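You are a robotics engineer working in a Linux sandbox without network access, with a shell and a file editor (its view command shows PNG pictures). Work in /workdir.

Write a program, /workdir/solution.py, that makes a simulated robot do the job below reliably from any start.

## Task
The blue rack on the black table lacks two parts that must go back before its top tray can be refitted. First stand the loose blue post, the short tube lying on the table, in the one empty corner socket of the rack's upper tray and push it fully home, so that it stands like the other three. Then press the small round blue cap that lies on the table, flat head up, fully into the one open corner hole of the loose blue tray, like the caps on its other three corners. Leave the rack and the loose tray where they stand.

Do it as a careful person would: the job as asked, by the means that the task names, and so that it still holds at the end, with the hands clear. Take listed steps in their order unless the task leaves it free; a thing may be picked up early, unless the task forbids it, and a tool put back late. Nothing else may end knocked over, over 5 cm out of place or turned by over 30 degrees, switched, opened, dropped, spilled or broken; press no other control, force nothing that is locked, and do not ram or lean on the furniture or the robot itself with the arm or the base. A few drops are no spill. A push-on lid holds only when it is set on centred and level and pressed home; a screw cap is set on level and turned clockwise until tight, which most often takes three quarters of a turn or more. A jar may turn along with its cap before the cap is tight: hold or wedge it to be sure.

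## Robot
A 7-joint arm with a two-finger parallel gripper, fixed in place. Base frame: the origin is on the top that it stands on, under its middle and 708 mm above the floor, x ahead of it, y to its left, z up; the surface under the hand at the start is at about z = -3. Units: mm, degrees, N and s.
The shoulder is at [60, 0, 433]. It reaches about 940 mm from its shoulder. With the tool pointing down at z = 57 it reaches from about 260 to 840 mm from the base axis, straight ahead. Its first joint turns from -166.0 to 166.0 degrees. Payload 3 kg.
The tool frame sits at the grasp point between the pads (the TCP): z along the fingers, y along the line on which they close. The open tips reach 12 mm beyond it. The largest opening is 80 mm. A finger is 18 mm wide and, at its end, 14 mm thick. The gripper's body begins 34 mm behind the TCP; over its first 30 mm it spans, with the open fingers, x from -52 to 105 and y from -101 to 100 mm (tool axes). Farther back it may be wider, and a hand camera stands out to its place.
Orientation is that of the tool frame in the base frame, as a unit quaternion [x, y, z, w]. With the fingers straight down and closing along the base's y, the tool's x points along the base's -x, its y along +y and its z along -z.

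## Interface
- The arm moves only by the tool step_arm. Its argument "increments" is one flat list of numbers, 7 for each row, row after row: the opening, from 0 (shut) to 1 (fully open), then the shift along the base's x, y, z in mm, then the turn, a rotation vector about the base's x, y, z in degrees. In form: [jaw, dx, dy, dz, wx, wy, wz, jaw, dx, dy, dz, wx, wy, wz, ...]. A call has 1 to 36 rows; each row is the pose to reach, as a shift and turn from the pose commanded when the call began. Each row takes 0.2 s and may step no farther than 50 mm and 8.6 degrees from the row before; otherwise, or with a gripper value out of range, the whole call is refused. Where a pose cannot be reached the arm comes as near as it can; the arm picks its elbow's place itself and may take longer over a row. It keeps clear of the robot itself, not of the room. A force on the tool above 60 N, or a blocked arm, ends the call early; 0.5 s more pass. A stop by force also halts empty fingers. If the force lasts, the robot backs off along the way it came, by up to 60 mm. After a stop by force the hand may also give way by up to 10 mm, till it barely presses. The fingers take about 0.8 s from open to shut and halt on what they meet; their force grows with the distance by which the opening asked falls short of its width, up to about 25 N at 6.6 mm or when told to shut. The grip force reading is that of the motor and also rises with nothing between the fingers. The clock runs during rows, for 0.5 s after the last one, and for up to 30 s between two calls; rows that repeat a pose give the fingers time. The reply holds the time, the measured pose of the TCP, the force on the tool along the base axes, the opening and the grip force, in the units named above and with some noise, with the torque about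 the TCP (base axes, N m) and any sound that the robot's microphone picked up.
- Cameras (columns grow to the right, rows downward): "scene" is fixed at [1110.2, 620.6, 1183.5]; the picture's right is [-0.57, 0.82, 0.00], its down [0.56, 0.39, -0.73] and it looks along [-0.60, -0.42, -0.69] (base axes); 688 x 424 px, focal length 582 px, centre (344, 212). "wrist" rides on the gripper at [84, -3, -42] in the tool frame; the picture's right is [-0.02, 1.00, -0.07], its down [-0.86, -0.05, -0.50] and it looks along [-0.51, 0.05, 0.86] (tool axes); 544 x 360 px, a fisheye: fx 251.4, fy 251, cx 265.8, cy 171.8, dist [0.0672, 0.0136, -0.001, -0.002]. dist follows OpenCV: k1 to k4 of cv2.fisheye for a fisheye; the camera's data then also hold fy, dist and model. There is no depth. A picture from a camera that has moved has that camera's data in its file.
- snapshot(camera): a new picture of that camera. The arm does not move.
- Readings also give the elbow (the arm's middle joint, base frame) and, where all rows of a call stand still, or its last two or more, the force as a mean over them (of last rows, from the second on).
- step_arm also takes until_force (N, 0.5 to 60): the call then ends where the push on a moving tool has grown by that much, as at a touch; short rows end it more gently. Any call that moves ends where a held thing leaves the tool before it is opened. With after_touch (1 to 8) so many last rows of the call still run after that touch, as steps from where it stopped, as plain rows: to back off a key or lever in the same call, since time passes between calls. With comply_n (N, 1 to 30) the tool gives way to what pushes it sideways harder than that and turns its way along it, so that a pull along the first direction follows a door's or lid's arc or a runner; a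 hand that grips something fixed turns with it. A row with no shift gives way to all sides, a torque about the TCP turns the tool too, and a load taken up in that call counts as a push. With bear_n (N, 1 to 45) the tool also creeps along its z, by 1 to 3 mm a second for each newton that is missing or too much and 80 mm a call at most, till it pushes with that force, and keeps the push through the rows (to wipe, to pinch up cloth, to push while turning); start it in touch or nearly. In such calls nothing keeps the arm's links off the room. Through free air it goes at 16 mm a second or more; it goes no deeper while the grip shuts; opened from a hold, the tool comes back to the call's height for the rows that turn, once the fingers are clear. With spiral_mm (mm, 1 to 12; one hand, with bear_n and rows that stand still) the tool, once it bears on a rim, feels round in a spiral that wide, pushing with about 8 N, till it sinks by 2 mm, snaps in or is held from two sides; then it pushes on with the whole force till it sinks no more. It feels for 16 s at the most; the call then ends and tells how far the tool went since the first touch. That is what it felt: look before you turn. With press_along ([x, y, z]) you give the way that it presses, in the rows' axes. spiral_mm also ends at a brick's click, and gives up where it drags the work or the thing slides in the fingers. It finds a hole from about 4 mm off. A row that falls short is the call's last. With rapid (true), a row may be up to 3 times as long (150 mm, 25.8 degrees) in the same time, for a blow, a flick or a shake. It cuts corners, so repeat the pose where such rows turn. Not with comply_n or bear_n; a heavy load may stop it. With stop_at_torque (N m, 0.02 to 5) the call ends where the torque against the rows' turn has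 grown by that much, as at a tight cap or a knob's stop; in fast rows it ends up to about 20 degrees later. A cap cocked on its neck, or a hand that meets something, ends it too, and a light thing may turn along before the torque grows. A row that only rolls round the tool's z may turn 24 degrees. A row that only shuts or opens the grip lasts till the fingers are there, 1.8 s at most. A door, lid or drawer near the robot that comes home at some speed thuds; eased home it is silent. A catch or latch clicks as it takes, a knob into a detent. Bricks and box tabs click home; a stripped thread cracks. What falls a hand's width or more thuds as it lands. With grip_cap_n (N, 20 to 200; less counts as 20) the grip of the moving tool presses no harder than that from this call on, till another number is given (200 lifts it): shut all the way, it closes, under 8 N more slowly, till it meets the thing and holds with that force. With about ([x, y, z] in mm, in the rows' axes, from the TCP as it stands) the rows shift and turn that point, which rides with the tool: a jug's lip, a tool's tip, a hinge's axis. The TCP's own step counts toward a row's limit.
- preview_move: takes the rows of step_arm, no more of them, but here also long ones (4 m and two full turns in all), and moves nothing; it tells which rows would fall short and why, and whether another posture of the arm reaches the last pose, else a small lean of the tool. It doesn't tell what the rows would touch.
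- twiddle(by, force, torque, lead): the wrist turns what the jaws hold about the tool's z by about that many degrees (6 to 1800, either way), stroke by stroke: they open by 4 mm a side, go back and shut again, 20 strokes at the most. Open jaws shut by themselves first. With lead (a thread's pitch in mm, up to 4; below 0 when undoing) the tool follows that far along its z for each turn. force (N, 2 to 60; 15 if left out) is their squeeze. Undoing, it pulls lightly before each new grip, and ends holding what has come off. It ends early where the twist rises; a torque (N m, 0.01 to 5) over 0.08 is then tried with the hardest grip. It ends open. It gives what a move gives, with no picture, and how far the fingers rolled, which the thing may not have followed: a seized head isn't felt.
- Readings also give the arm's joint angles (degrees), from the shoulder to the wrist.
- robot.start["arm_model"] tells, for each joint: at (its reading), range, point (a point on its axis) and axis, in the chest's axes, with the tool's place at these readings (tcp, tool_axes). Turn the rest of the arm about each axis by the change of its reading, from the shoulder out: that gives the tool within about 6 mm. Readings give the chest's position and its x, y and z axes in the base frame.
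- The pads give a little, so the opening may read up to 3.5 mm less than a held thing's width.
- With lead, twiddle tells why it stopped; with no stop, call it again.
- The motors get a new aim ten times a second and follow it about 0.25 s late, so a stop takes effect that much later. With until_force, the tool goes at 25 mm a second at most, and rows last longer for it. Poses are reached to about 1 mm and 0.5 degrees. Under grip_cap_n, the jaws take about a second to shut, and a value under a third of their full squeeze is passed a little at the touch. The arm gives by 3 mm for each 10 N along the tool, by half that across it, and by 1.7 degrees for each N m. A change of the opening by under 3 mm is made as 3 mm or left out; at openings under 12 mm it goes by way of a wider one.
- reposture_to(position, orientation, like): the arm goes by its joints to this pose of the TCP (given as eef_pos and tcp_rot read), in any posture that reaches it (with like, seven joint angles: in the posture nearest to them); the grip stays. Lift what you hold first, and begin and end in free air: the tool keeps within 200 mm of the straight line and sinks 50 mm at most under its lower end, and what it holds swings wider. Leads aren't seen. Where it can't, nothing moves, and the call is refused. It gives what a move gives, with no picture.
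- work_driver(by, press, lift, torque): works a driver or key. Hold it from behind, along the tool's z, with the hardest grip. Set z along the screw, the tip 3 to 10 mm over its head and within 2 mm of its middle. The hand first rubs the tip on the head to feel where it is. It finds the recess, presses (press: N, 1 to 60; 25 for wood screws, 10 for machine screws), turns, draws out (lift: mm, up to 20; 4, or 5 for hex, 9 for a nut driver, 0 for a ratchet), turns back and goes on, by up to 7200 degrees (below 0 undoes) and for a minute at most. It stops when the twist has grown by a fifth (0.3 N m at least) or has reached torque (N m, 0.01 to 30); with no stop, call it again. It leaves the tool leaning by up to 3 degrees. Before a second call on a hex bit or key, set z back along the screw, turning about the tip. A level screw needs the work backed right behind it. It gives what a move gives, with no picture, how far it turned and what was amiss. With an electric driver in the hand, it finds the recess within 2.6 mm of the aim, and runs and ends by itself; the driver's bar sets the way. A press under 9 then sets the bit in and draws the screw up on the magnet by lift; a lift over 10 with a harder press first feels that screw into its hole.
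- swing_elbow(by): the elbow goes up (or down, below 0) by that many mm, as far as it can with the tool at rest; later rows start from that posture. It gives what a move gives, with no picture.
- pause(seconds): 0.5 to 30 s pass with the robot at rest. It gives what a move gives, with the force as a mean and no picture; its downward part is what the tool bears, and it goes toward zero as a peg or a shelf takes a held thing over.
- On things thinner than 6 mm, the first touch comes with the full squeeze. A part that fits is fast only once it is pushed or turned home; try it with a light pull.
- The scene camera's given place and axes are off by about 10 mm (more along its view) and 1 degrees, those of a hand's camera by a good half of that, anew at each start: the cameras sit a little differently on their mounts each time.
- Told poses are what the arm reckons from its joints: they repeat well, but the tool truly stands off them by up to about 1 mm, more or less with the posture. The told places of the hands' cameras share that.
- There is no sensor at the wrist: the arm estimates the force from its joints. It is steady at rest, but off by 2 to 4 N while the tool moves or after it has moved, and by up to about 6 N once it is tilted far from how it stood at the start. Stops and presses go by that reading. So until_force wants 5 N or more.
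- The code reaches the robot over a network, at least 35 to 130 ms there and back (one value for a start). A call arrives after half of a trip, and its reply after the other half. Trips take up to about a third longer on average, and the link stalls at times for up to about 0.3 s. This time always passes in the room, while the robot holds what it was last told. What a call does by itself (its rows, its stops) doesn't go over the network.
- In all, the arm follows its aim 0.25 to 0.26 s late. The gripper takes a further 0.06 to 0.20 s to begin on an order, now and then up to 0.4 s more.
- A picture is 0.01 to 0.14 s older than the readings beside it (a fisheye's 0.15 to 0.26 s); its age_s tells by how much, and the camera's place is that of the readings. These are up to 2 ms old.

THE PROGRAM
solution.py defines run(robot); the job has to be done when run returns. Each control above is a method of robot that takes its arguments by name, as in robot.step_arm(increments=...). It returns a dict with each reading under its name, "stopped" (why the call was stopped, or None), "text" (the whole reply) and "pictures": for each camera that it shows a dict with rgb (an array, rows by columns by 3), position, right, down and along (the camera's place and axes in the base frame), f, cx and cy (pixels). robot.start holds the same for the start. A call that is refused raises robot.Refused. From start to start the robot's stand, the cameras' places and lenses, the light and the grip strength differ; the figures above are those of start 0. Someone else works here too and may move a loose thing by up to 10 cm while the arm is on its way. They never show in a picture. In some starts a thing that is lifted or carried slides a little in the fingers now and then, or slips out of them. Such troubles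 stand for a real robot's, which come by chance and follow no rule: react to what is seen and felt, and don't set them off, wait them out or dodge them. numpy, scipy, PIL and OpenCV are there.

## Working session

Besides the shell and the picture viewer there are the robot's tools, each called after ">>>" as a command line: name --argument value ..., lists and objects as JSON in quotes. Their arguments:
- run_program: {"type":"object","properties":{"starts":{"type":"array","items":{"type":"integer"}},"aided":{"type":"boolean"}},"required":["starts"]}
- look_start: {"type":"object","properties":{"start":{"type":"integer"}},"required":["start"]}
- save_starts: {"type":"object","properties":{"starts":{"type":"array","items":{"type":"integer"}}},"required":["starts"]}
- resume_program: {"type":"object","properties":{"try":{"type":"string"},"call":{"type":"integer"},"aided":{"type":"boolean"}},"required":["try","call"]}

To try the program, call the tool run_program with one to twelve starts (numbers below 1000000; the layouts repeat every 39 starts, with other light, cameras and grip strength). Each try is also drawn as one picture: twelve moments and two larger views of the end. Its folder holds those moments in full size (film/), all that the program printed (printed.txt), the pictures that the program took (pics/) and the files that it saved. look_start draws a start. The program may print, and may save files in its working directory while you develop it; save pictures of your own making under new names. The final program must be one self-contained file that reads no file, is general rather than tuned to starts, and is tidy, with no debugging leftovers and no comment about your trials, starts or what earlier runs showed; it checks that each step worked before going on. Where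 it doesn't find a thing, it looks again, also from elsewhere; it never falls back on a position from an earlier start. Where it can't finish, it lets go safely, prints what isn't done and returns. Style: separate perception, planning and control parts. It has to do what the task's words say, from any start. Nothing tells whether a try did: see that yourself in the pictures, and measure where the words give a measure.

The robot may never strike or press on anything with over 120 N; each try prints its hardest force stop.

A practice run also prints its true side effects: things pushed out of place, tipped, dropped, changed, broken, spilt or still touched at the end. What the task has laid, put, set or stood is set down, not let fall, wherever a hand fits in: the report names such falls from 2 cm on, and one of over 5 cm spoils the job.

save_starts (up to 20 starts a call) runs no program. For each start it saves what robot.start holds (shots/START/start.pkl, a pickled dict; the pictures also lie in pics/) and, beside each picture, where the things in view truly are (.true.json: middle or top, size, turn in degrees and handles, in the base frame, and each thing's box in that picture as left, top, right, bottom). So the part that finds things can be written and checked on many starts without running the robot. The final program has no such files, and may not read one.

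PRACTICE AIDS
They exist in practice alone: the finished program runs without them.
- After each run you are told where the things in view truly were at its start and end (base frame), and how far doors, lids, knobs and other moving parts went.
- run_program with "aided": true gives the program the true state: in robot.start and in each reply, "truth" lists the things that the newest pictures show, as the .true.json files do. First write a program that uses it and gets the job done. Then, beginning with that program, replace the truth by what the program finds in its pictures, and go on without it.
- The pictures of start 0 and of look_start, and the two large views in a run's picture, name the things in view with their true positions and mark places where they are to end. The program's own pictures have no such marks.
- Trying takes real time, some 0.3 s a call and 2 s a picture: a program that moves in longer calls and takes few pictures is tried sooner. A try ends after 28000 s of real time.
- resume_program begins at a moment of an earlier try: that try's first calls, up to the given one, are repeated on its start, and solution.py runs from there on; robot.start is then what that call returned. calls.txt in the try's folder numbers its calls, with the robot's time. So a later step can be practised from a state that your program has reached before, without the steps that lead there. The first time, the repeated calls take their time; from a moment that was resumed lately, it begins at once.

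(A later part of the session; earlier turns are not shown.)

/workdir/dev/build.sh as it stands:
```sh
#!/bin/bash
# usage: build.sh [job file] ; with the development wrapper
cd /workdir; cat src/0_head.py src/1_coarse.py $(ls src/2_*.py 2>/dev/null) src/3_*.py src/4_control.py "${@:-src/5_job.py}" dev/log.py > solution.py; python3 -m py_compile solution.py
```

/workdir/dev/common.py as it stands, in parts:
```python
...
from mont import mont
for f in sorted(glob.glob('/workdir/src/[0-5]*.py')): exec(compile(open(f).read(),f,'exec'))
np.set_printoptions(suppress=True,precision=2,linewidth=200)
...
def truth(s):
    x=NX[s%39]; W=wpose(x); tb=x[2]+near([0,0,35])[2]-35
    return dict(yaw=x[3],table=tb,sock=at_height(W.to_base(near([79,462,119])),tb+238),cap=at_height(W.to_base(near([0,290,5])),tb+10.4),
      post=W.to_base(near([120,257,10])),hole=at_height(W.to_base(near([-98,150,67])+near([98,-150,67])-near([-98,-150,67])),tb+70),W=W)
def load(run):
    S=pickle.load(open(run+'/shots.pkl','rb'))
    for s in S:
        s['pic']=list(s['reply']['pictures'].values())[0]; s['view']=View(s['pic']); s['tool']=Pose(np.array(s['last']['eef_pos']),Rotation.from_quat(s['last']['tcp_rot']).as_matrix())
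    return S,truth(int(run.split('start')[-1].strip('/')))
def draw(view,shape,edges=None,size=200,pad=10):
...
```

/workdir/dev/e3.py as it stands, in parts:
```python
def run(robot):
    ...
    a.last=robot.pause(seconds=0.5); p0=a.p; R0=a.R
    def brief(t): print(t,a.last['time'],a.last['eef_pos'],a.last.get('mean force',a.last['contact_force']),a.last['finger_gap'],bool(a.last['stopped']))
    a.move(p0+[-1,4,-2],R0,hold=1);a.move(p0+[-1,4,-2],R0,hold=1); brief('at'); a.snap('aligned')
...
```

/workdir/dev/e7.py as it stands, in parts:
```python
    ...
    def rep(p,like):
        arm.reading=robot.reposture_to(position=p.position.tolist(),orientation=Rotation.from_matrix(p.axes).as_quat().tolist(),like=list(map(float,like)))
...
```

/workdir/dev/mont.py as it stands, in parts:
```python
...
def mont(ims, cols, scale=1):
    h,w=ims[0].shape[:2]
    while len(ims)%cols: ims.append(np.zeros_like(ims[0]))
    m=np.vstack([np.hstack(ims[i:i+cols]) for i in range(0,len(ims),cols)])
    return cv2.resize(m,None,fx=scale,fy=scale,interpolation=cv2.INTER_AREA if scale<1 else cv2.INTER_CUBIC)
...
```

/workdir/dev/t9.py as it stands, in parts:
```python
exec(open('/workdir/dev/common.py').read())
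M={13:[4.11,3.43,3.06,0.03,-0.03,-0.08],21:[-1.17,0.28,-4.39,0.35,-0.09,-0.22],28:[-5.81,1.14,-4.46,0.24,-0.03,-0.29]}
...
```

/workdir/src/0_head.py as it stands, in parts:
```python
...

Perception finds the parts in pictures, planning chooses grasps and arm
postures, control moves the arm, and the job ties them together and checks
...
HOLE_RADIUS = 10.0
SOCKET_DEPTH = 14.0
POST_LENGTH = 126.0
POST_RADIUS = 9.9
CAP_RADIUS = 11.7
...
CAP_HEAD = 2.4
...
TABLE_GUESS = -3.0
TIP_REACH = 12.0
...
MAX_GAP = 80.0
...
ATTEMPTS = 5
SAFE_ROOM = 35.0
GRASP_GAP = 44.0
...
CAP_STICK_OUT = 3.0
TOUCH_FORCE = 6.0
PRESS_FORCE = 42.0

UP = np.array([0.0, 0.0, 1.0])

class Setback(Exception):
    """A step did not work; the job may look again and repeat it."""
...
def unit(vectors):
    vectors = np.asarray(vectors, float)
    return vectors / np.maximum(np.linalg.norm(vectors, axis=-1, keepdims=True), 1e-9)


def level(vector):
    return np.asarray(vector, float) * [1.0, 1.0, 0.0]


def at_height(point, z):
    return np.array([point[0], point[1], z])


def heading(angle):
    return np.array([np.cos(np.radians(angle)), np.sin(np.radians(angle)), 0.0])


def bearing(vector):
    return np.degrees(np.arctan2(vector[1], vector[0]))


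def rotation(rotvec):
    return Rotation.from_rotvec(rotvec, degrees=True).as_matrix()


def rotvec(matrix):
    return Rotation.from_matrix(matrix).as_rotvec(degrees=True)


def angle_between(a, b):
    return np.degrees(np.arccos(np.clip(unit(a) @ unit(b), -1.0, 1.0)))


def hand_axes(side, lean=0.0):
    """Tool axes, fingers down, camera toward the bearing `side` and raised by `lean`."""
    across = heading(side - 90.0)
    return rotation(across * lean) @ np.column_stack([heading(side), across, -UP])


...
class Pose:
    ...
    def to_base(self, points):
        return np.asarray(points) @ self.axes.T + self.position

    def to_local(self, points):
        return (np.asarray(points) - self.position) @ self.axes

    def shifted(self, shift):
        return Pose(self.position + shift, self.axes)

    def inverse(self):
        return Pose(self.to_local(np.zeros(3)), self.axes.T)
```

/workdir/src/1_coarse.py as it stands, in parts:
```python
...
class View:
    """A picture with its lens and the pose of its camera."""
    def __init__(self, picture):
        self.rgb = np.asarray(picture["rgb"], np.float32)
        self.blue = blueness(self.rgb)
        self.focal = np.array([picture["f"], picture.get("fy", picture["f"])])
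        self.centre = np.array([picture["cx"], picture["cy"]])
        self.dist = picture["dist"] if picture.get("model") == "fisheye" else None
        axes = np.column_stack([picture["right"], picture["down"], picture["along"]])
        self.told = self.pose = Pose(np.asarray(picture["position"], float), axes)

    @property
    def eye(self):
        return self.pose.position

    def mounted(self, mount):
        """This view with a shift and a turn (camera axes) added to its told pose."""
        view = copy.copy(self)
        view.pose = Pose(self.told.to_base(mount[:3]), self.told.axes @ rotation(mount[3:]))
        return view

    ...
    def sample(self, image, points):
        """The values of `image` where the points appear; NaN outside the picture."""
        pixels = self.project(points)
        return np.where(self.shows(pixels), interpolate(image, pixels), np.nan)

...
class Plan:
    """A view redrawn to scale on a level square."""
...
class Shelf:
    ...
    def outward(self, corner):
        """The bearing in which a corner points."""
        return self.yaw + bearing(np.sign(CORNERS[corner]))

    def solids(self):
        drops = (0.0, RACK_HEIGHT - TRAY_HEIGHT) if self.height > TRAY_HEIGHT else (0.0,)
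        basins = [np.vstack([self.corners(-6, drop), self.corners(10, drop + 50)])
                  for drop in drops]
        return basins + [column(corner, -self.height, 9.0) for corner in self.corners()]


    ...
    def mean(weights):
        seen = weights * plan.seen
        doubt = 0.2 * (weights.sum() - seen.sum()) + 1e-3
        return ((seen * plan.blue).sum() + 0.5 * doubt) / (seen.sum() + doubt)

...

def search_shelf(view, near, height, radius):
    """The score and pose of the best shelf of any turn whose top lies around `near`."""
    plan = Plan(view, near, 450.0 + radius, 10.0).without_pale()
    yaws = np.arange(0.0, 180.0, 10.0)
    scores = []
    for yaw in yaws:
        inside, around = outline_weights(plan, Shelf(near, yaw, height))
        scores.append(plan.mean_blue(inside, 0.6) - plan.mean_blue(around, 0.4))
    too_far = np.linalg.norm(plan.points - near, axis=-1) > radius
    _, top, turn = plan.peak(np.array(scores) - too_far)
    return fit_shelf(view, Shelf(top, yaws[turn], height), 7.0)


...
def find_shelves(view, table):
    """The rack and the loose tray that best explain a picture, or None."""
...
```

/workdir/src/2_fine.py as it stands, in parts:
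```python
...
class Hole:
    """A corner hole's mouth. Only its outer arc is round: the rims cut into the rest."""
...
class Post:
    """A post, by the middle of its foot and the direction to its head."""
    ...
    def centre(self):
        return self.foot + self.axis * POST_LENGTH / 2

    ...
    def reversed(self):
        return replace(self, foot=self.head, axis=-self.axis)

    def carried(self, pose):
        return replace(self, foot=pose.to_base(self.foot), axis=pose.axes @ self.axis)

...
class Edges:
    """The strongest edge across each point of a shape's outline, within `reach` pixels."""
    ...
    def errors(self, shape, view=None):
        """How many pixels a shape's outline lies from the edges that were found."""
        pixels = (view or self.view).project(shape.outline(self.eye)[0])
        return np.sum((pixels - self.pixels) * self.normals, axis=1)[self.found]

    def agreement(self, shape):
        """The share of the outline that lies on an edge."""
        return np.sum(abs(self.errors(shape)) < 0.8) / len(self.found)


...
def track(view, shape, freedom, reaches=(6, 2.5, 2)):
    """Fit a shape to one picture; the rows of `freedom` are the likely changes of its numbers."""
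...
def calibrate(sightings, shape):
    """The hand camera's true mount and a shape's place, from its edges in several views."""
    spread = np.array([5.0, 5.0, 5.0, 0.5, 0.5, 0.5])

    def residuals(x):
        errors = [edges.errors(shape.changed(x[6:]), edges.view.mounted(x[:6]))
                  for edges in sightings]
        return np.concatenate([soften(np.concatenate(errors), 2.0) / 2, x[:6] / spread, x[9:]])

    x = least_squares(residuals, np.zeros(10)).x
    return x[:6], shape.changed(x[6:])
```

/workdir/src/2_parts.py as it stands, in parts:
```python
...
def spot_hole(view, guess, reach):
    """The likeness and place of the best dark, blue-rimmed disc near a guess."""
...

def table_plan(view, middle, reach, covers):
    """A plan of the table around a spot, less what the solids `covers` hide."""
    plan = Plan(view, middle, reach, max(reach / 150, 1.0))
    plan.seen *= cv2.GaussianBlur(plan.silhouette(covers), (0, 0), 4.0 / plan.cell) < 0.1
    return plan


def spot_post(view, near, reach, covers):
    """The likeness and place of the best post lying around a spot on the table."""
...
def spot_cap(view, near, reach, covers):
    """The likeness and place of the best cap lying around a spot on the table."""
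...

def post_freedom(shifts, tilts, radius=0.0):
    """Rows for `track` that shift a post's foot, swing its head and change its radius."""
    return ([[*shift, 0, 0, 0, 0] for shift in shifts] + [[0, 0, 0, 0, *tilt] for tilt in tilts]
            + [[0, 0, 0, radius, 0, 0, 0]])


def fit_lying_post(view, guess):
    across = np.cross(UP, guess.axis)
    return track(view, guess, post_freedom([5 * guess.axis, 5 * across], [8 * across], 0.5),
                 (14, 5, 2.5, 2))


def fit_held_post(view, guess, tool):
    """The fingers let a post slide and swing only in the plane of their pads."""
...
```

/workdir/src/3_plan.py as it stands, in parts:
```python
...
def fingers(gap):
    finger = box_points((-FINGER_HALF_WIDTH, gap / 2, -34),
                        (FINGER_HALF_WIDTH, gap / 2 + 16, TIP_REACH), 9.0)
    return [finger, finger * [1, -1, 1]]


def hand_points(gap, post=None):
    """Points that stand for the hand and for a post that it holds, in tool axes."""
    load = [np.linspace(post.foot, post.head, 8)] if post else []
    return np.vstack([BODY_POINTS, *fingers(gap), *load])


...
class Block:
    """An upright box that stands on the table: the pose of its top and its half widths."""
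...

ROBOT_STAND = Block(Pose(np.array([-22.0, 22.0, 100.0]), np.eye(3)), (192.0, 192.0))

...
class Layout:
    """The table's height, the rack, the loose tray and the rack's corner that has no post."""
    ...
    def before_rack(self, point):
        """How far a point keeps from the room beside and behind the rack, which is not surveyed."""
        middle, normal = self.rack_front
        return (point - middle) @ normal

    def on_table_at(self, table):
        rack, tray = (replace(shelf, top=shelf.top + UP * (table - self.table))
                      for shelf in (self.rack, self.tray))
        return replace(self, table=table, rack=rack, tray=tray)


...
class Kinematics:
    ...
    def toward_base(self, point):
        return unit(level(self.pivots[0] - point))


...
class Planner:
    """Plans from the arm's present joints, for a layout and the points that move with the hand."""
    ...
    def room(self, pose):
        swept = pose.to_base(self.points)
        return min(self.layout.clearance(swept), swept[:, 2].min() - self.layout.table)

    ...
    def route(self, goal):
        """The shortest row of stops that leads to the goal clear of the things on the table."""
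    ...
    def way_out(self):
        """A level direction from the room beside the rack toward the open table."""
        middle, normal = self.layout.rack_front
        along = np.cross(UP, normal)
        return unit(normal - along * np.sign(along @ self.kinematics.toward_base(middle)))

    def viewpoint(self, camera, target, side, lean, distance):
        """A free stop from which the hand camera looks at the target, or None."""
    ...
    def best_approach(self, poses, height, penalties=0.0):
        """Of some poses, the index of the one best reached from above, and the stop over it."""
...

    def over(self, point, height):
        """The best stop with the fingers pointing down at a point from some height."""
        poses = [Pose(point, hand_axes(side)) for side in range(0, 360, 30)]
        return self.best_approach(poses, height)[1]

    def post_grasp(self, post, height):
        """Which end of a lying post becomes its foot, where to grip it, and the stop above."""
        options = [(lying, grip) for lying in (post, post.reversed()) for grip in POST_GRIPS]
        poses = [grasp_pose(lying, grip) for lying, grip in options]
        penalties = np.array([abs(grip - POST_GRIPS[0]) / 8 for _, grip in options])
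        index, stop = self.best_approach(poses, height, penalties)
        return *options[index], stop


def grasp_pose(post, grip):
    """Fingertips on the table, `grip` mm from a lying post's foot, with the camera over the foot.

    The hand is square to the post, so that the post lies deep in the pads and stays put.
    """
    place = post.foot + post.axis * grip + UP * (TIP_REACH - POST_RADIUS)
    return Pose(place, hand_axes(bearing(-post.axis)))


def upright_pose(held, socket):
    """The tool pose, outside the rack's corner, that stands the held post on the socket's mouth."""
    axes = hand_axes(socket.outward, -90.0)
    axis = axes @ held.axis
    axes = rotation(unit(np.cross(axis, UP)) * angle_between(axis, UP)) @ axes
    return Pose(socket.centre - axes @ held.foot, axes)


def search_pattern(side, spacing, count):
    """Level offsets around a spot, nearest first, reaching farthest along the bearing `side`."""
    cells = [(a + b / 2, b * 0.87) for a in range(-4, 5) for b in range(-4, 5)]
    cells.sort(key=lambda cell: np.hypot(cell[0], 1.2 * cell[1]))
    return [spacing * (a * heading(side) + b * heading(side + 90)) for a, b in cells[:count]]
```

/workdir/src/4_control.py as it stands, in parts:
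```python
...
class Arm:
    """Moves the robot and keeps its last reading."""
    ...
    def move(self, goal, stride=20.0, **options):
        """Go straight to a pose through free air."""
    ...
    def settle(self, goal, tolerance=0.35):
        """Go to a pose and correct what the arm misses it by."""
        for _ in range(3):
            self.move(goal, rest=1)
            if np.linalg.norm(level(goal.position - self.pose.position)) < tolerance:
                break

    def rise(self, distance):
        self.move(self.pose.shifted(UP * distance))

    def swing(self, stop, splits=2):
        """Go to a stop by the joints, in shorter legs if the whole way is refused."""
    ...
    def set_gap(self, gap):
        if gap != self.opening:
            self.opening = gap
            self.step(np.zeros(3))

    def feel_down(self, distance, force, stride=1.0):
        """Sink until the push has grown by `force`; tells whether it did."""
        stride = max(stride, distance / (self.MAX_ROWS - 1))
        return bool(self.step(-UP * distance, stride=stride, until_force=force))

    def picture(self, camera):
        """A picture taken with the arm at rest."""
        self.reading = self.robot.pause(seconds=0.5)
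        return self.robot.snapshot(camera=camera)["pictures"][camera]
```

View /workdir/pics/v.png

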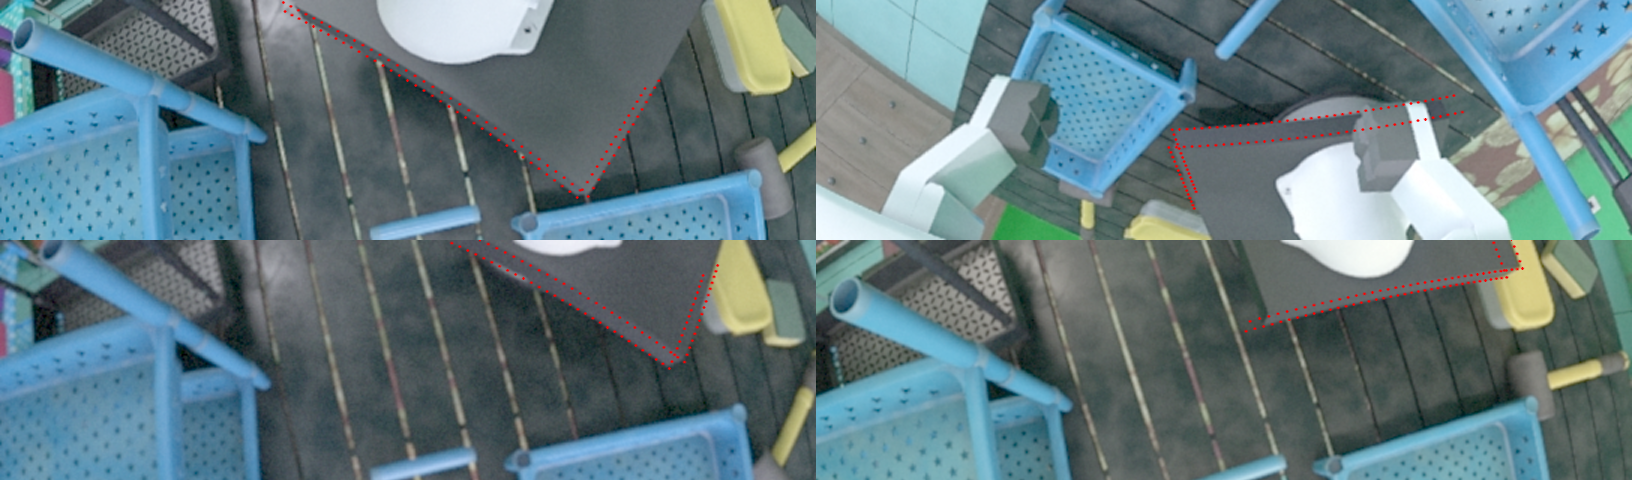

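```bash
cd /workdir && python3 - <<'EOF'
s=open('src/3_plan.py').read()
s=s.replace("Block(Pose(np.array([-22.0, 22.0, 100.0]), np.eye(3)), (192.0, 192.0))","Block(Pose(np.array([-35.0, 45.0, 100.0]), np.eye(3)), (185.0, 177.0))")
a=s.index("    def over(self, point, height):"); b=s.index("def search_pattern")
s=s[:a]+'''    def over(self, point, height):
        """The best stop with the fingertips pointing down at a point from some height."""
        poses = [Pose(point + UP * (TIP_REACH + 10), hand_axes(side)) for side in range(0, 360, 30)]
        return self.best_approach(poses, height - 10)[1]

    def post_grasp(self, post, height):
        """The best grip on a lying post, and the stop above it."""
        grips = [PostGrip(axis, distance, skew) for axis in (post.axis, -post.axis)
                 for distance in POST_GRIPS for skew in (0, -20, 20)]
        penalties = np.array([abs(grip.distance - POST_GRIPS[0]) / 8 + abs(grip.skew) / 6
                              for grip in grips])
        index, stop = self.best_approach([grip.pose(post) for grip in grips], height, penalties)
        return grips[index], stop

    def post_insertion(self, held, socket, height):
        """The best stop outside the rack's corner that holds the post upright over the socket."""
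        turns = np.arange(-45, 46, 15)
        poses = [upright_pose(held, socket, socket.outward + turn) for turn in turns]
        return self.best_approach(poses, height, abs(turns) / 90)[1]


@dataclass
class PostGrip:
    """A grip on a lying post: the way to its head, the distance from its foot, the hand's skew."""
    headward: np.ndarray
    distance: float
    skew: float

    def orient(self, post):
        return post if post.axis @ self.headward > 0 else post.reversed()

    def pose(self, post):
        """Upright fingers with their tips on the table: deep in the pads the post stays put."""
        post = self.orient(post)
        place = post.foot + post.axis * self.distance + UP * (TIP_REACH - POST_RADIUS)
        return Pose(place, hand_axes(bearing(-post.axis) + self.skew))


def upright_pose(held, socket, side):
    """The tool pose that stands the held post on the socket's mouth, from the bearing `side`."""
    axes = hand_axes(side, -90.0)
    axis = axes @ held.axis
    axes = rotation(unit(np.cross(axis, UP)) * angle_between(axis, UP)) @ axes
    return Pose(socket.centre - axes @ held.foot, axes)


'''+s[b:]
open('src/3_plan.py','w').write(s)
s=open('src/2_parts.py').read()
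s=s.replace('''def table_plan(''','''def corner_darkness(view, corner):
    """How much darker a shelf's corner is in its middle than on its rim; 0 where it is not seen."""
    plan = Plan(view, corner, 24.0, 1.0)
    if not plan.seen.all():
        return 0.0
    light = np.log(view.sample(view.rgb[..., 1:].sum(axis=2), plan.points) + 30)
    radius = np.linalg.norm(plan.points - corner, axis=-1)
    return np.percentile(light, 90) - light[radius < HOLE_RADIUS - 2].mean()


def fit_hole(view, guess):
    return track(view, guess, np.diag([3.0, 3.0, 0.0, 0.3]), (4, 2))


def table_plan(''')
s=s.replace('''def post_freedom(''','''def fit_cap(view, guess):
    return track(view, guess, np.diag([4.0, 4.0, 0.0, 0.5]), (8, 4, 2.5, 2))


def post_freedom(''')
open('src/2_parts.py','w').write(s)
EOF
cat > src/5_job.py <<'EOF'
# --------------------------------------------------------------------------
# The job: moving about and looking
# --------------------------------------------------------------------------

class Worker:
    """The arm with its cameras, and what it has learnt about the work place."""

    # Turn from the side that faces the robot, lean and distance of the hand camera.
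    CALIBRATION_VIEWS = ((-80, -15, 150), (-80, 10, 125), (0, 10, 125), (90, 10, 125),
                         (170, 10, 125), (170, 10, 245))

    def __init__(self, robot):
        self.arm = Arm(robot)
        told, tool = View(robot.start["pictures"]["wrist"]).told, self.arm.pose
        self.camera = Pose(tool.to_local(told.position), tool.axes.T @ told.axes)
        self.mount = np.zeros(6)
        self.layout = None
        self.overview = None
        self.held_post = None

    def planner(self, with_load=True):
        points = hand_points(self.arm.gap, self.held_post if with_load else None)
        return Planner(self.arm.kinematics, self.layout, self.arm.joints, points)

    def travel(self, goal):
        for stop in self.planner().route(goal):
            self.arm.swing(stop)

    def look(self):
        view = View(self.arm.picture("wrist")).mounted(self.mount)
        view.fingers = [self.arm.pose.to_base(finger) for finger in fingers(self.arm.gap)]
        return view

    def look_at(self, target, turn, lean, distance):
        """A view of the target, or None where the hand has no room for it."""
        side = bearing(self.arm.kinematics.toward_base(target)) + turn
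        stop = self.planner().viewpoint(self.camera, target, side, lean, distance)
        if stop is None:
            return None
        self.travel(stop)
        return self.look()

    def covers(self, view):
        return self.layout.rack.solids() + self.layout.tray.solids() + view.fingers

    def find_layout(self):
        """Find the rack and the loose tray, and bring the hand out over the open table."""
        for shift in ((0, 0, 0), (0, 0, 60), (0, 100, 0), (0, -200, 0)):
            if any(shift):
                self.arm.step(np.array(shift), stride=5.0, until_force=10)
            for camera in ("scene", "wrist"):
                if shelves := find_shelves(View(self.arm.picture(camera)), TABLE_GUESS):
                    self.layout = Layout(TABLE_GUESS, *shelves)
                    if self.layout.before_rack(self.arm.pose.position) < 150:
                        self.arm.move(self.arm.pose.shifted(100 * self.planner().way_out()))
                    return
        raise Setback("the rack and the loose tray were not found")

    def survey(self):
        """Look down on the table between the rack and the loose tray, and refit them both."""
        if self.layout is None:
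            self.find_layout()
        self.arm.set_gap(MAX_GAP)
        layout = self.layout
        across = bearing(layout.rack.top - layout.tray.top) + 90
        turn = across - bearing(self.arm.kinematics.toward_base(layout.work_spot))
        view = self.look_at(layout.work_spot, (turn + 90) % 180 - 90, 26, 500)
        if view is None:
            raise Setback("the hand cannot get over the table")
        fits = [search_shelf(view, shelf.top, shelf.height, 120.0, shelf.yaw + np.arange(-30, 31, 10))
                for shelf in (layout.rack, layout.tray)]
        note("shelves", [score for score, _ in fits])
        if min(score for score, _ in fits) < 0.45:
            self.layout = None
            raise Setback("the rack and the loose tray are not where they seemed to be")
        self.layout = replace(layout, rack=fits[0][1], tray=fits[1][1])
        self.overview = view

    def find_open_corner(self, shelf):
        """The number of a shelf's open corner, its hole, and the hole's edges."""
        corners = shelf.corners()
        darkness = np.array([corner_darkness(self.overview, corner) for corner in corners])
        note("darkness", darkness * 100)
        for index in np.argsort(-darkness):
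            for turn in (-60, 30):
                if view := self.look_at(corners[index], turn, 8, 250):
                    likeness, hole = spot_hole(view, Hole(corners[index], shelf.outward(index)), 25)
                    hole, edges = fit_hole(view, hole)
                    note("corner", index, likeness, edges.agreement(hole), shape=hole, edges=edges)
                    if likeness > 0.15 and edges.agreement(hole) > 0.6:
                        return index, hole, edges
        raise Setback("no open corner was found")

    def measure_socket(self):
        """Look at the rack's empty socket from all round, which also shows how the camera sits."""
        vacant, socket, edges = self.find_open_corner(self.layout.rack)
        self.layout = replace(self.layout, vacant=vacant)
        sightings = [edges]
        for turn, lean, distance in self.CALIBRATION_VIEWS:
            if view := self.look_at(socket.centre, turn, lean, distance):
                likeness, hole = spot_hole(view, socket, 4 + 16 / len(sightings))
                hole, edges = fit_hole(view, hole)
                note("socket", likeness, edges.agreement(hole), shape=hole, edges=edges)
                if edges.agreement(hole) > 0.6:
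                    sightings.append(edges)
                    self.mount, socket = calibrate(sightings, socket)
        sightings = [Edges(edges.view.mounted(self.mount), socket, 2.5) for edges in sightings]
        self.mount, socket = calibrate(sightings, socket)
        note("calibrated", self.mount, [edges.agreement(socket) for edges in sightings], shape=socket)
        if sum(edges.agreement(socket) > 0.6 for edges in sightings) < 5:
            self.mount = np.zeros(6)
            raise Setback("the views of the socket do not agree")
        self.layout = replace(self.layout, rack=self.layout.rack.pinned(vacant, socket.centre))
        return socket

    def find_loose(self, spot, name):
        """Where a part lies on the table: from the overview, or else from other places."""
        middle = self.layout.work_spot
        likeness, part = spot(self.overview, middle, 350, self.covers(self.overview))
        note("find", name, likeness, shape=part)
        places = [middle + 200 * heading(angle) for angle in range(0, 360, 60)] + [middle]
        while likeness < PART_LIKENESS[name]:
            if not places:
                raise Setback(f"the {name} was not found")
            place = places.pop()
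            if self.layout.before_rack(place) > 60 and (view := self.look_at(place, 0, 15, 330)):
                likeness, part = spot(view, place, 300, self.covers(view))
                note("find", name, likeness, shape=part)
        return part

    def touch_table(self, goal):
        """Lower the upright fingers to the table at a pose, which gives the table's height."""
        arm = self.arm
        start = Pose(at_height(goal.position, self.layout.table + TIP_REACH + 32), goal.axes)
        arm.settle(start, tolerance=0.8)
        if arm.feel_down(22, 10, stride=4.0) or not arm.feel_down(22, TOUCH_FORCE):
            raise Setback("the fingers did not come down on the table")
        self.layout = self.layout.on_table_at(arm.height - TIP_REACH)

    def press(self, top, force):
        """Press down with the shut fingers near a point; returns the height that they find."""
        self.arm.set_gap(0)
        self.travel(self.planner().over(top, 40))
        self.arm.move(Pose(top + UP * (TIP_REACH + 16), self.arm.pose.axes))
        touched = self.arm.feel_down(32, force)
        height = self.arm.height - TIP_REACH
        self.arm.rise(50)
        note("pressed", height - top[2], self.arm.reading["contact_force"])
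        return height if touched else -np.inf

    def peck(self, mouth, offsets, force, depth):
        """Lower what the hand holds around a pose until it sinks by `depth`; tells if it did."""
        arm = self.arm
        for offset in offsets:
            arm.settle(mouth.shifted(offset + UP * 5))
            touched = arm.feel_down(5 + SOCKET_DEPTH + 8, force)
            sunk = mouth.position[2] - arm.height
            note("peck", offset, sunk, arm.reading["contact_force"])
            if not touched:
                raise Setback("there is nothing under the hand")
            if sunk > depth:
                return True
            arm.rise(sunk + 5)
        return False

    def lay_down(self, pose):
        """Set what the hand holds down on the table at a pose, and let go."""
        self.travel(self.planner().best_approach([pose], 70)[1])
        self.arm.move(pose.shifted(UP * 30))
        self.arm.feel_down(36, TOUCH_FORCE, stride=2.0)
        self.arm.set_gap(GRASP_GAP)
        self.held_post = None
        self.arm.rise(70)


# --------------------------------------------------------------------------
# The job: its two steps
# --------------------------------------------------------------------------

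class PostStep:
    """Stands the loose post in the rack's empty socket."""

    aim = "standing the post in the rack's empty socket"

    def __init__(self, worker):
        self.worker, self.arm = worker, worker.arm
        self.socket = None
        self.taken_from = None
        self.placed = False

    def attempt(self):
        if not self.placed:
            self.worker.survey()
            self.socket = self.socket or self.worker.measure_socket()
            self.pick(self.worker.find_loose(spot_post, "post"))
            self.insert()
        self.push_home()

    def pick(self, post):
        worker, arm = self.worker, self.arm
        arm.set_gap(GRASP_GAP)
        for _ in range(4):
            grip, stop = worker.planner().post_grasp(post, 70)
            worker.travel(stop)
            view = worker.look()
            near = at_height(post.centre, worker.layout.table)
            likeness, post = spot_post(view, near, 120, worker.covers(view))
            post, edges = fit_lying_post(view, post)
            note("post", likeness, edges.agreement(post), grip, shape=post, edges=edges)
            if likeness < PART_LIKENESS["post"] or edges.agreement(post) < 0.5:
                raise Setback("the post is not where it was seen")
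            if grip.pose(post).lines_up_with(stop.pose):
                break
        else:
            raise Setback("the post does not lie still")
        worker.touch_table(grip.pose(post))
        self.taken_from = arm.pose
        arm.set_gap(0)
        if abs(arm.gap - 2 * POST_RADIUS) > 4:
            arm.set_gap(GRASP_GAP)
            raise Setback("the fingers missed the post")
        worker.held_post = Post(np.array([grip.distance, 0.0, TIP_REACH - POST_RADIUS]),
                                np.array([-1.0, 0.0, 0.0]), shown=grip.distance - 18)
        arm.rise(70)
        self.measure_grip()

    def measure_grip(self):
        """See how the post lies in the fingers."""
        worker, arm = self.worker, self.arm
        view = worker.look()
        if not arm.holds_something:
            raise Setback("the post slipped out of the fingers")
        post, edges = fit_held_post(view, worker.held_post.carried(arm.pose), arm.pose)
        note("held", edges.agreement(post), post.carried(arm.pose.inverse()), shape=post, edges=edges)
        if edges.agreement(post, 1.5) < 0.5:
            raise Setback("the post has shifted too far in the fingers")
        worker.held_post = post.carried(arm.pose.inverse())

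    def insert(self):
        worker, arm = self.worker, self.arm
        stop = worker.planner(with_load=False).post_insertion(worker.held_post, self.socket, 60)
        side = bearing(-stop.pose.axes[:, 2])
        worker.travel(stop)
        self.measure_grip()
        for count in (1, 7, 19):
            arm.move(upright_pose(worker.held_post, self.socket, side).shifted(UP * 16))
            self.measure_grip()
            mouth = upright_pose(worker.held_post, self.socket, side)
            if worker.peck(mouth, search_pattern(side, 1.4, count), 18, 5.0):
                break
        else:
            self.socket = None
            raise Setback("the post does not go into the socket")
        arm.set_gap(GRASP_GAP)
        self.placed, worker.held_post = True, None
        worker.layout = replace(worker.layout, vacant=None)
        arm.move(arm.pose.shifted(70 * heading(side)))

    def push_home(self):
        home = self.socket.centre + UP * (POST_LENGTH - SOCKET_DEPTH)
        excess = self.worker.press(home, PRESS_FORCE) - home[2]
        if excess < -8:
            self.placed, self.socket = False, None
            raise Setback("the post is not in the socket")
        if excess > 2:
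            raise Setback("the post is not fully home")


class CapStep:
    """Presses the loose cap into the loose tray's open hole."""

    aim = "pressing the cap into the loose tray's open hole"

    def __init__(self, worker):
        self.worker, self.arm = worker, worker.arm
        self.hole = None
        self.taken_from = None
        self.placed = False

    def attempt(self):
        if not self.placed:
            self.worker.survey()
            self.hole = self.hole or self.measure_hole()
            self.pick(self.worker.find_loose(spot_cap, "cap"))
            self.insert()
        self.push_home()

    def measure_hole(self):
        """The open hole: its height by touch, and its place as seen from where the cap will be."""
        worker = self.worker
        corner, hole, _ = worker.find_open_corner(worker.layout.tray)
        height = worker.press(hole.centre, TOUCH_FORCE)
        if abs(height - hole.centre[2]) > 8:
            raise Setback("the tray's corner is not where it was seen")
        self.arm.set_gap(GRASP_GAP)
        view = worker.look()
        likeness, hole = spot_hole(view, replace(hole, centre=at_height(hole.centre, height)), 8)
        hole, edges = fit_hole(view, hole)
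        note("hole", likeness, edges.agreement(hole), shape=hole, edges=edges)
        if edges.agreement(hole) < 0.6:
            raise Setback("the open hole was not seen clearly")
        worker.layout = replace(worker.layout, tray=worker.layout.tray.pinned(corner, hole.centre))
        return hole

    def pick(self, cap):
        worker, arm = self.worker, self.arm
        arm.set_gap(GRASP_GAP)
        for _ in range(4):
            stop = worker.planner().over(cap.centre, 50)
            worker.travel(stop)
            view = worker.look()
            near = at_height(cap.centre, worker.layout.table)
            likeness, cap = spot_cap(view, near, 120, worker.covers(view))
            cap, edges = fit_cap(view, cap)
            note("cap", likeness, edges.agreement(cap), shape=cap, edges=edges)
            if likeness < PART_LIKENESS["cap"] or edges.agreement(cap) < 0.5:
                raise Setback("the cap is not where it was seen")
            grasp = Pose(cap.centre, stop.pose.axes)
            if grasp.lines_up_with(stop.pose):
                break
        else:
            raise Setback("the cap does not lie still")
        worker.touch_table(grasp)
        height = worker.layout.table + TIP_REACH + CAP_STICK_OUT
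        arm.settle(Pose(at_height(cap.centre, height), grasp.axes))
        self.taken_from = arm.pose
        arm.set_gap(0)
        if abs(arm.gap - 2 * CAP_RADIUS) > 4:
            arm.set_gap(GRASP_GAP)
            raise Setback("the fingers missed the cap")
        worker.look()
        arm.rise(60)
        worker.look()

    def insert(self):
        worker, arm = self.worker, self.arm
        stop = worker.planner().over(self.hole.centre, 40)
        worker.travel(stop)
        worker.look()
        if not arm.holds_something:
            raise Setback("the cap slipped out of the fingers")
        mouth = Pose(self.hole.centre + UP * (TIP_REACH + 2 * CAP_STICK_OUT), stop.pose.axes)
        offsets = search_pattern(bearing(mouth.axes[:, 0]), 1.4, 19)
        if not worker.peck(mouth, offsets, 12, 2 * CAP_STICK_OUT - 1.3):
            self.hole = None
            raise Setback("the cap does not go into the hole")
        worker.look()
        arm.set_gap(GRASP_GAP)
        self.placed = True
        arm.rise(50)
        worker.look()

    def push_home(self):
        home = self.hole.centre + UP * CAP_HEAD
        excess = self.worker.press(home, PRESS_FORCE) - home[2]
        self.arm.set_gap(GRASP_GAP)
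        self.worker.look()
        if excess > 1.2:
            raise Setback("the cap is not fully home")


def clear_hand(worker, step):
    """After a setback: lift the hand, and put what it holds back where it was taken from."""
    arm = worker.arm
    if not arm.holds_something:
        worker.held_post = None
    if worker.layout and worker.planner().room(arm.pose) < SAFE_ROOM:
        arm.rise(50)
    if arm.holds_something:
        worker.lay_down(step.taken_from)


def carry_out(worker, step):
    """Try a step until it works; tells whether it did."""
    for attempt in range(ATTEMPTS + 1):
        try:
            if attempt:
                clear_hand(worker, step)
            if attempt < ATTEMPTS:
                step.attempt()
                return True
        except Setback as setback:
            print(f"Setback in {step.aim}: {setback}.")
    return False


def run(robot):
    worker = Worker(robot)
    steps = [PostStep(worker), CapStep(worker)]
    while steps and carry_out(worker, steps[0]):
        steps.pop(0)
    for step in steps:
        print(f"Not done: {step.aim}.")
    if not steps:
        print("The post and the cap are home.")
EOF
python3 - <<'EOF'
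import re
p='/workdir/src/'
h=open(p+'0_head.py').read()
h=h.replace("PRESS_FORCE = 42.0\n","PRESS_FORCE = 42.0\nPART_LIKENESS = {\"post\": 0.6, \"cap\": 0.3}\n")
h=h.replace('''self.axes.T)
''','''self.axes.T)

    def lines_up_with(self, other):
        """Whether the other pose lies nearly plumb over or under this one, turned alike."""
        return (np.linalg.norm(level(self.position - other.position)) < 12
                and np.linalg.norm(rotvec(self.axes @ other.axes.T)) < 8)
''')
open(p+'0_head.py','w').write(h)
s=open(p+'1_coarse.py').read()
s=s.replace('''float), axes)

    @property
    def eye''','''float), axes)
        self.fingers = []

    @property
    def eye''')
s=s.replace('''    def solids(self):''','''    def pinned(self, corner, place):
        """This shelf, shifted on the table so that a corner stands at a measured place."""
        return replace(self, top=self.top + level(place - self.corners()[corner]))

    def solids(self):''')
s=s.replace('''def search_shelf(view, near, height, radius):
    """The score and pose of the best shelf of any turn whose top lies around `near`."""''','''def search_shelf(view, near, height, radius, yaws=range(0, 180, 10)):
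    """The score and pose of the best shelf whose top lies around `near`."""''').replace("    yaws = np.arange(0.0, 180.0, 10.0)\n","")
open(p+'1_coarse.py','w').write(s)
s=open(p+'2_fine.py').read()
s=s.replace('''    def agreement(self, shape):
        """The share of the outline that lies on an edge."""
        return np.sum(abs(self.errors(shape)) < 0.8) / len(self.found)''','''    def agreement(self, shape, pixels=0.8):
        """The share of the outline that lies on an edge."""
        return np.sum(abs(self.errors(shape)) < pixels) / len(self.found)''')
s=s.replace('''    spread = np.array([5.0, 5.0, 5.0, 0.5, 0.5, 0.5])
''','''    spread = np.array([5.0, 5.0, 5.0, 0.5, 0.5, 0.5, 15.0, 15.0, 5.0, 1.0])
''').replace("/ 2, x[:6] / spread, x[9:]])","/ 2, x / spread])")
open(p+'2_fine.py','w').write(s)
EOF
cat > dev/log.py <<'EOF'

# ---- development wrapper
import pickle, time as _time, traceback as _tb
np.set_printoptions(suppress=True, precision=2, linewidth=300)
SHOTS=[]; NOTES=[]; SPY=[]
def _f(a):
    if isinstance(a,(float,np.floating)): return f'{a:.2f}'
    if isinstance(a,list): return '['+' '.join(map(_f,a))+']'
    return ' '.join(str(a).replace('array','').replace('np.float64','').split())
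def note(*a,shape=None,edges=None):
    t=' '.join(map(_f,a)); print('   #',t,'' if shape is None else _f(shape.centre)+' r'+_f(shape.radius),file=SPY[0].log,flush=True)
    NOTES.append(dict(text=t,shot=len(SHOTS)-1,n=SPY[0].n,shape=None if shape is None else (type(shape).__name__,dict(shape.__dict__)),
        pose=None if edges is None else (edges.view.pose.position,edges.view.pose.axes),px=None if edges is None else edges.pixels[edges.found]))
_print=print
def print(*a,**k):
    _print(*a,**k)
    if 'file' not in k: note('PRINT',*a)
class Spy:
    def __init__(s, robot):
        s._r=robot; s.start=robot.start; s.Refused=robot.Refused; s.last=robot.start; s.tag=''; s.log=open('log.txt','w'); s.n=0
    def __getattr__(s,name):
        f=getattr(s._r,name)
        def call(**kw):
            s.n+=1
            try: r=f(**kw)
            except s.Refused as e:
                note('REFUSED',name,e,{k:np.round(v).tolist() for k,v in kw.items() if k in('position','like')}); raise
            if name=='snapshot':
                tag=s.tag or [x.name for x in _tb.extract_stack() if x.name not in('call','picture','look','look_at','<genexpr>','<listcomp>')][-1]
                SHOTS.append(dict(tag=tag,n=s.n,reply=r,last={k:v for k,v in s.last.items() if k!='pictures'})); print(s.n,'snap',tag,file=s.log,flush=True)
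            else:
                s.last=r
                ex={k:(np.round(v).astype(int).tolist() if k=='like' else v) for k,v in kw.items() if k not in('increments','position','orientation','seconds')}
                if 'increments' in kw: ex['d']=np.round(kw['increments'][-6:-3],1).tolist()
                snd=[l for l in r['text'].split('\n') if 'sound' in l or 'heard' in l]
                print(s.n,name[:5],r['time'],r['eef_pos'],'F',r['contact_force'],'g',r['finger_gap'],'q',np.round(r['joint angles']).astype(int).tolist(),ex,(r['stopped'] or '')[:75],*snd,file=s.log,flush=True)
            return r
        return call
_run=run
def run(robot):
    spy=Spy(robot); SPY.append(spy)
    try: _run(spy)
    finally:
        pickle.dump(SHOTS,open('shots.pkl','wb')); pickle.dump(NOTES,open('notes.pkl','wb')); pickle.dump(robot.start,open('start.pkl','wb'))
EOF
cat > dev/rep.py <<'EOF'
# rep.py PATTERN runs... : notes with errors against the true places
exec(open('/workdir/dev/common.py').read())
import re
for run in sys.argv[2:]:
    T=truth(int(run.split('start')[-1].strip('/'))); print('==',run)
    for n in pickle.load(open(run+'/notes.pkl','rb')):
        if not re.match(sys.argv[1],n['text']): continue
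        o=''
        if n['shape']:
            sh=globals()[n['shape'][0]](**n['shape'][1]); c=sh.centre
            k=min(('sock','cap','post','hole'),key=lambda k:np.linalg.norm(T[k]-c))
            if not n['text'].startswith('held'): o=f' | {k} err {(c-T[k]).round(1)} r{sh.radius:.2f}'
        print(n['n'],' '.join((n['text'][:200]+o).split()))
EOF
cat > dev/fits.py <<'EOF'
# fits.py PATTERN size runs... : crops with fitted outlines
exec(open('/workdir/dev/common.py').read())
import re,types
ims=[]; size=int(sys.argv[2])
for run in sys.argv[3:]:
    S=pickle.load(open(run+'/shots.pkl','rb'))
    for n in pickle.load(open(run+'/notes.pkl','rb')):
        if n['pose'] is None or not re.match(sys.argv[1],n['text']): continue
        v=View(list(S[n['shot']]['reply']['pictures'].values())[0]); v.pose=Pose(*n['pose'])
        im=draw(v,globals()[n['shape'][0]](**n['shape'][1]),types.SimpleNamespace(pixels=n['px'],found=slice(None)),size)
        cv2.putText(im,f"{run.split('start')[-1]}:{n['n']} {n['text'][:16]}",(2,12),0,.4,(0,255,255),1); ims.append(im)
cv2.imwrite('pics/v.png',mont(ims,min(len(ims),1600//size)))
EOF
dev/build.sh
```

```text
(no output)
```

>>> run_program --starts '[0,18,21]' --aided true

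```text
start 0: the program ran to its end; ended at 1162 s after 883 calls; force stops 0; side effects: none; picture: runs/014_start0/film.png
truly, at the start (base frame, mm): blue middle tray middle [462.0, -224.0, 200.0], turned -150.0 degrees; blue top tray middle [245.0, 364.0, 32.0], turned -141.0 degrees; blue corner cap middle [415.0, 309.0, 64.0], turned -141.0 degrees; blue corner cap middle [427.0, 139.0, 2.0], turned -141.0 degrees; blue corner cap middle [227.0, 543.0, 64.0], turned -141.0 degrees; blue post middle [313.0, 89.0, 7.0], turned -141.0 degrees
truly, at the end (base frame, mm): blue middle tray middle [463.0, -224.0, 200.0], turned -151.0 degrees; blue top tray middle [245.0, 364.0, 32.0], turned -141.0 degrees; blue post middle [329.0, 71.0, 6.0], turned -141.0 degrees; blue corner cap middle [427.0, 139.0, 2.0], turned -141.0 degrees; blue post middle [474.0, -45.0, 116.0], turned -151.0 degrees; blue post middle [304.0, -142.0, 116.0], turned -151.0 degrees; blue corner cap middle [415.0, 309.0, 64.0], turned -141.0 degrees; blue post middle [304.0, -142.0, 284.0], turned -151.0 degrees; short black post middle [234.0, -227.0, 169.0], turned -138.0 degrees; blue bottom tray middle [463.0, -224.0, 32.0], turned -151.0 degrees; blue corner cap middle [74.0, 420.0, 64.0], turned -141.0 degrees
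Setback in standing the post in the rack's empty socket: the post does not go into the socket.
Setback in standing the post in the rack's empty socket: the post does not go into the socket.
Setback in standing the post in the rack's empty socket: the post does not go into the socket.
Setback in standing the post in the rack's empty socket: the post does not go into the socket.
Setback in standing the post in the rack's empty socket: the post does not go into the socket.
Not done: standing the post in the rack's empty socket.
Not done: pressing the cap into the loose tray's open hole.

start 18: the program ran to its end; ended at 145 s after 77 calls; force stops 0; side effects: none; picture: runs/014_start18/film.png
truly, at the start (base frame, mm): blue middle tray middle [419.0, -204.0, 199.0], turned -148.0 degrees; blue top tray middle [182.0, 376.0, 31.0], turned -139.0 degrees; blue post middle [581.0, -280.0, 283.0], turned -148.0 degrees; blue post middle [257.0, -128.0, 283.0], turned -148.0 degrees; blue post middle [423.0, -25.0, 115.0], turned -148.0 degrees; long black post middle [192.0, -216.0, 485.0], turned -136.0 degrees; blue post middle [414.0, -383.0, 283.0], turned -148.0 degrees; long black post middle [399.0, -427.0, 485.0], turned -136.0 degrees; blue post middle [581.0, -280.0, 115.0], turned -148.0 degrees; blue post middle [257.0, -128.0, 115.0], turned -148.0 degrees; black middle tray middle [240.0, -375.0, 309.0], turned -136.0 degrees; blue bottom tray middle [419.0, -204.0, 31.0], turned -148.0 degrees; short black post middle [192.0, -216.0, 168.0], turned -136.0 degrees; blue post middle [414.0, -383.0, 115.0], turned -148.0 degrees; short black post middle [399.0, -427.0, 168.0], turned -136.0 degrees
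truly, at the end (base frame, mm): blue middle tray middle [419.0, -204.0, 199.0], turned -148.0 degrees; blue top tray middle [182.0, 376.0, 31.0], turned -139.0 degrees; blue post middle [424.0, -25.0, 283.0], turned 3.0 degrees; blue post middle [257.0, -127.0, 284.0], turned -148.0 degrees; long black post middle [192.0, -216.0, 485.0], turned -136.0 degrees; blue post middle [424.0, -25.0, 115.0], turned -149.0 degrees; blue post middle [581.0, -280.0, 283.0], turned -148.0 degrees; blue post middle [257.0, -128.0, 116.0], turned -148.0 degrees; blue post middle [414.0, -383.0, 284.0], turned -148.0 degrees; long black post middle [399.0, -427.0, 485.0], turned -136.0 degrees; short black post middle [192.0, -216.0, 168.0], turned -136.0 degrees; black middle tray middle [240.0, -375.0, 309.0], turned -136.0 degrees; blue post middle [581.0, -280.0, 115.0], turned -148.0 degrees; blue bottom tray middle [419.0, -204.0, 31.0], turned -148.0 degrees
Setback in standing the post in the rack's empty socket: the arm fell short of a pose.
Setback in standing the post in the rack's empty socket: the arm fell short of a pose.
Setback in standing the post in the rack's empty socket: the arm fell short of a pose.
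Setback in standing the post in the rack's empty socket: the arm fell short of a pose.
Setback in standing the post in the rack's empty socket: the arm fell short of a pose.
Not done: standing the post in the rack's empty socket.
Not done: pressing the cap into the loose tray's open hole.

start 21: the program ran to its end; ended at 209 s after 146 calls; force stops 0; side effects: none; picture: runs/014_start21/film.png
truly, at the start (base frame, mm): blue middle tray middle [547.0, -290.0, 194.0], turned -148.0 degrees; blue top tray middle [309.0, 290.0, 26.0], turned -139.0 degrees; long black post middle [320.0, -302.0, 480.0], turned -135.0 degrees; blue post middle [385.0, -214.0, 278.0], turned -148.0 degrees; black corner cap middle [320.0, -302.0, 685.0], turned -135.0 degrees; long black post middle [211.0, -410.0, 480.0], turned -135.0 degrees; black middle tray middle [369.0, -462.0, 304.0], turned -135.0 degrees; short black post middle [320.0, -302.0, 163.0], turned -135.0 degrees; black top tray middle [369.0, -462.0, 656.0], turned -135.0 degrees; black corner cap middle [211.0, -410.0, 685.0], turned -135.0 degrees; blue post middle [385.0, -214.0, 110.0], turned -148.0 degrees; long black post middle [528.0, -513.0, 480.0], turned -135.0 degrees; blue post middle [543.0, -469.0, 278.0], turned -148.0 degrees; short black post middle [211.0, -410.0, 163.0], turned -135.0 degrees; blue post middle [552.0, -111.0, 110.0], turned -148.0 degrees; black corner cap middle [528.0, -513.0, 685.0], turned -135.0 degrees
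truly, at the end (base frame, mm): blue middle tray middle [547.0, -290.0, 194.0], turned -148.0 degrees; blue top tray middle [309.0, 290.0, 26.0], turned -139.0 degrees; blue post middle [391.0, 19.0, 1.0], turned -139.0 degrees; blue corner cap middle [499.0, 71.0, -3.0], turned -139.0 degrees; blue post middle [552.0, -111.0, 110.0], turned -148.0 degrees; blue corner cap middle [482.0, 241.0, 59.0], turned -139.0 degrees; blue post middle [385.0, -214.0, 278.0], turned -148.0 degrees; short black post middle [320.0, -302.0, 163.0], turned -135.0 degrees; blue bottom tray middle [547.0, -290.0, 26.0], turned -148.0 degrees
Setback in standing the post in the rack's empty socket: there is no clear way for the arm.
Setback in standing the post in the rack's empty socket: the post has shifted too far in the fingers.
Setback in standing the post in the rack's empty socket: a move was refused (it found no way there; nothing moved).
Setback in standing the post in the rack's empty socket: a move was refused (it found no way there; nothing moved).
Setback in standing the post in the rack's empty socket: a move was refused (it found no way there; nothing moved).
Not done: standing the post in the rack's empty socket.
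Not done: pressing the cap into the loose tray's open hole.
```

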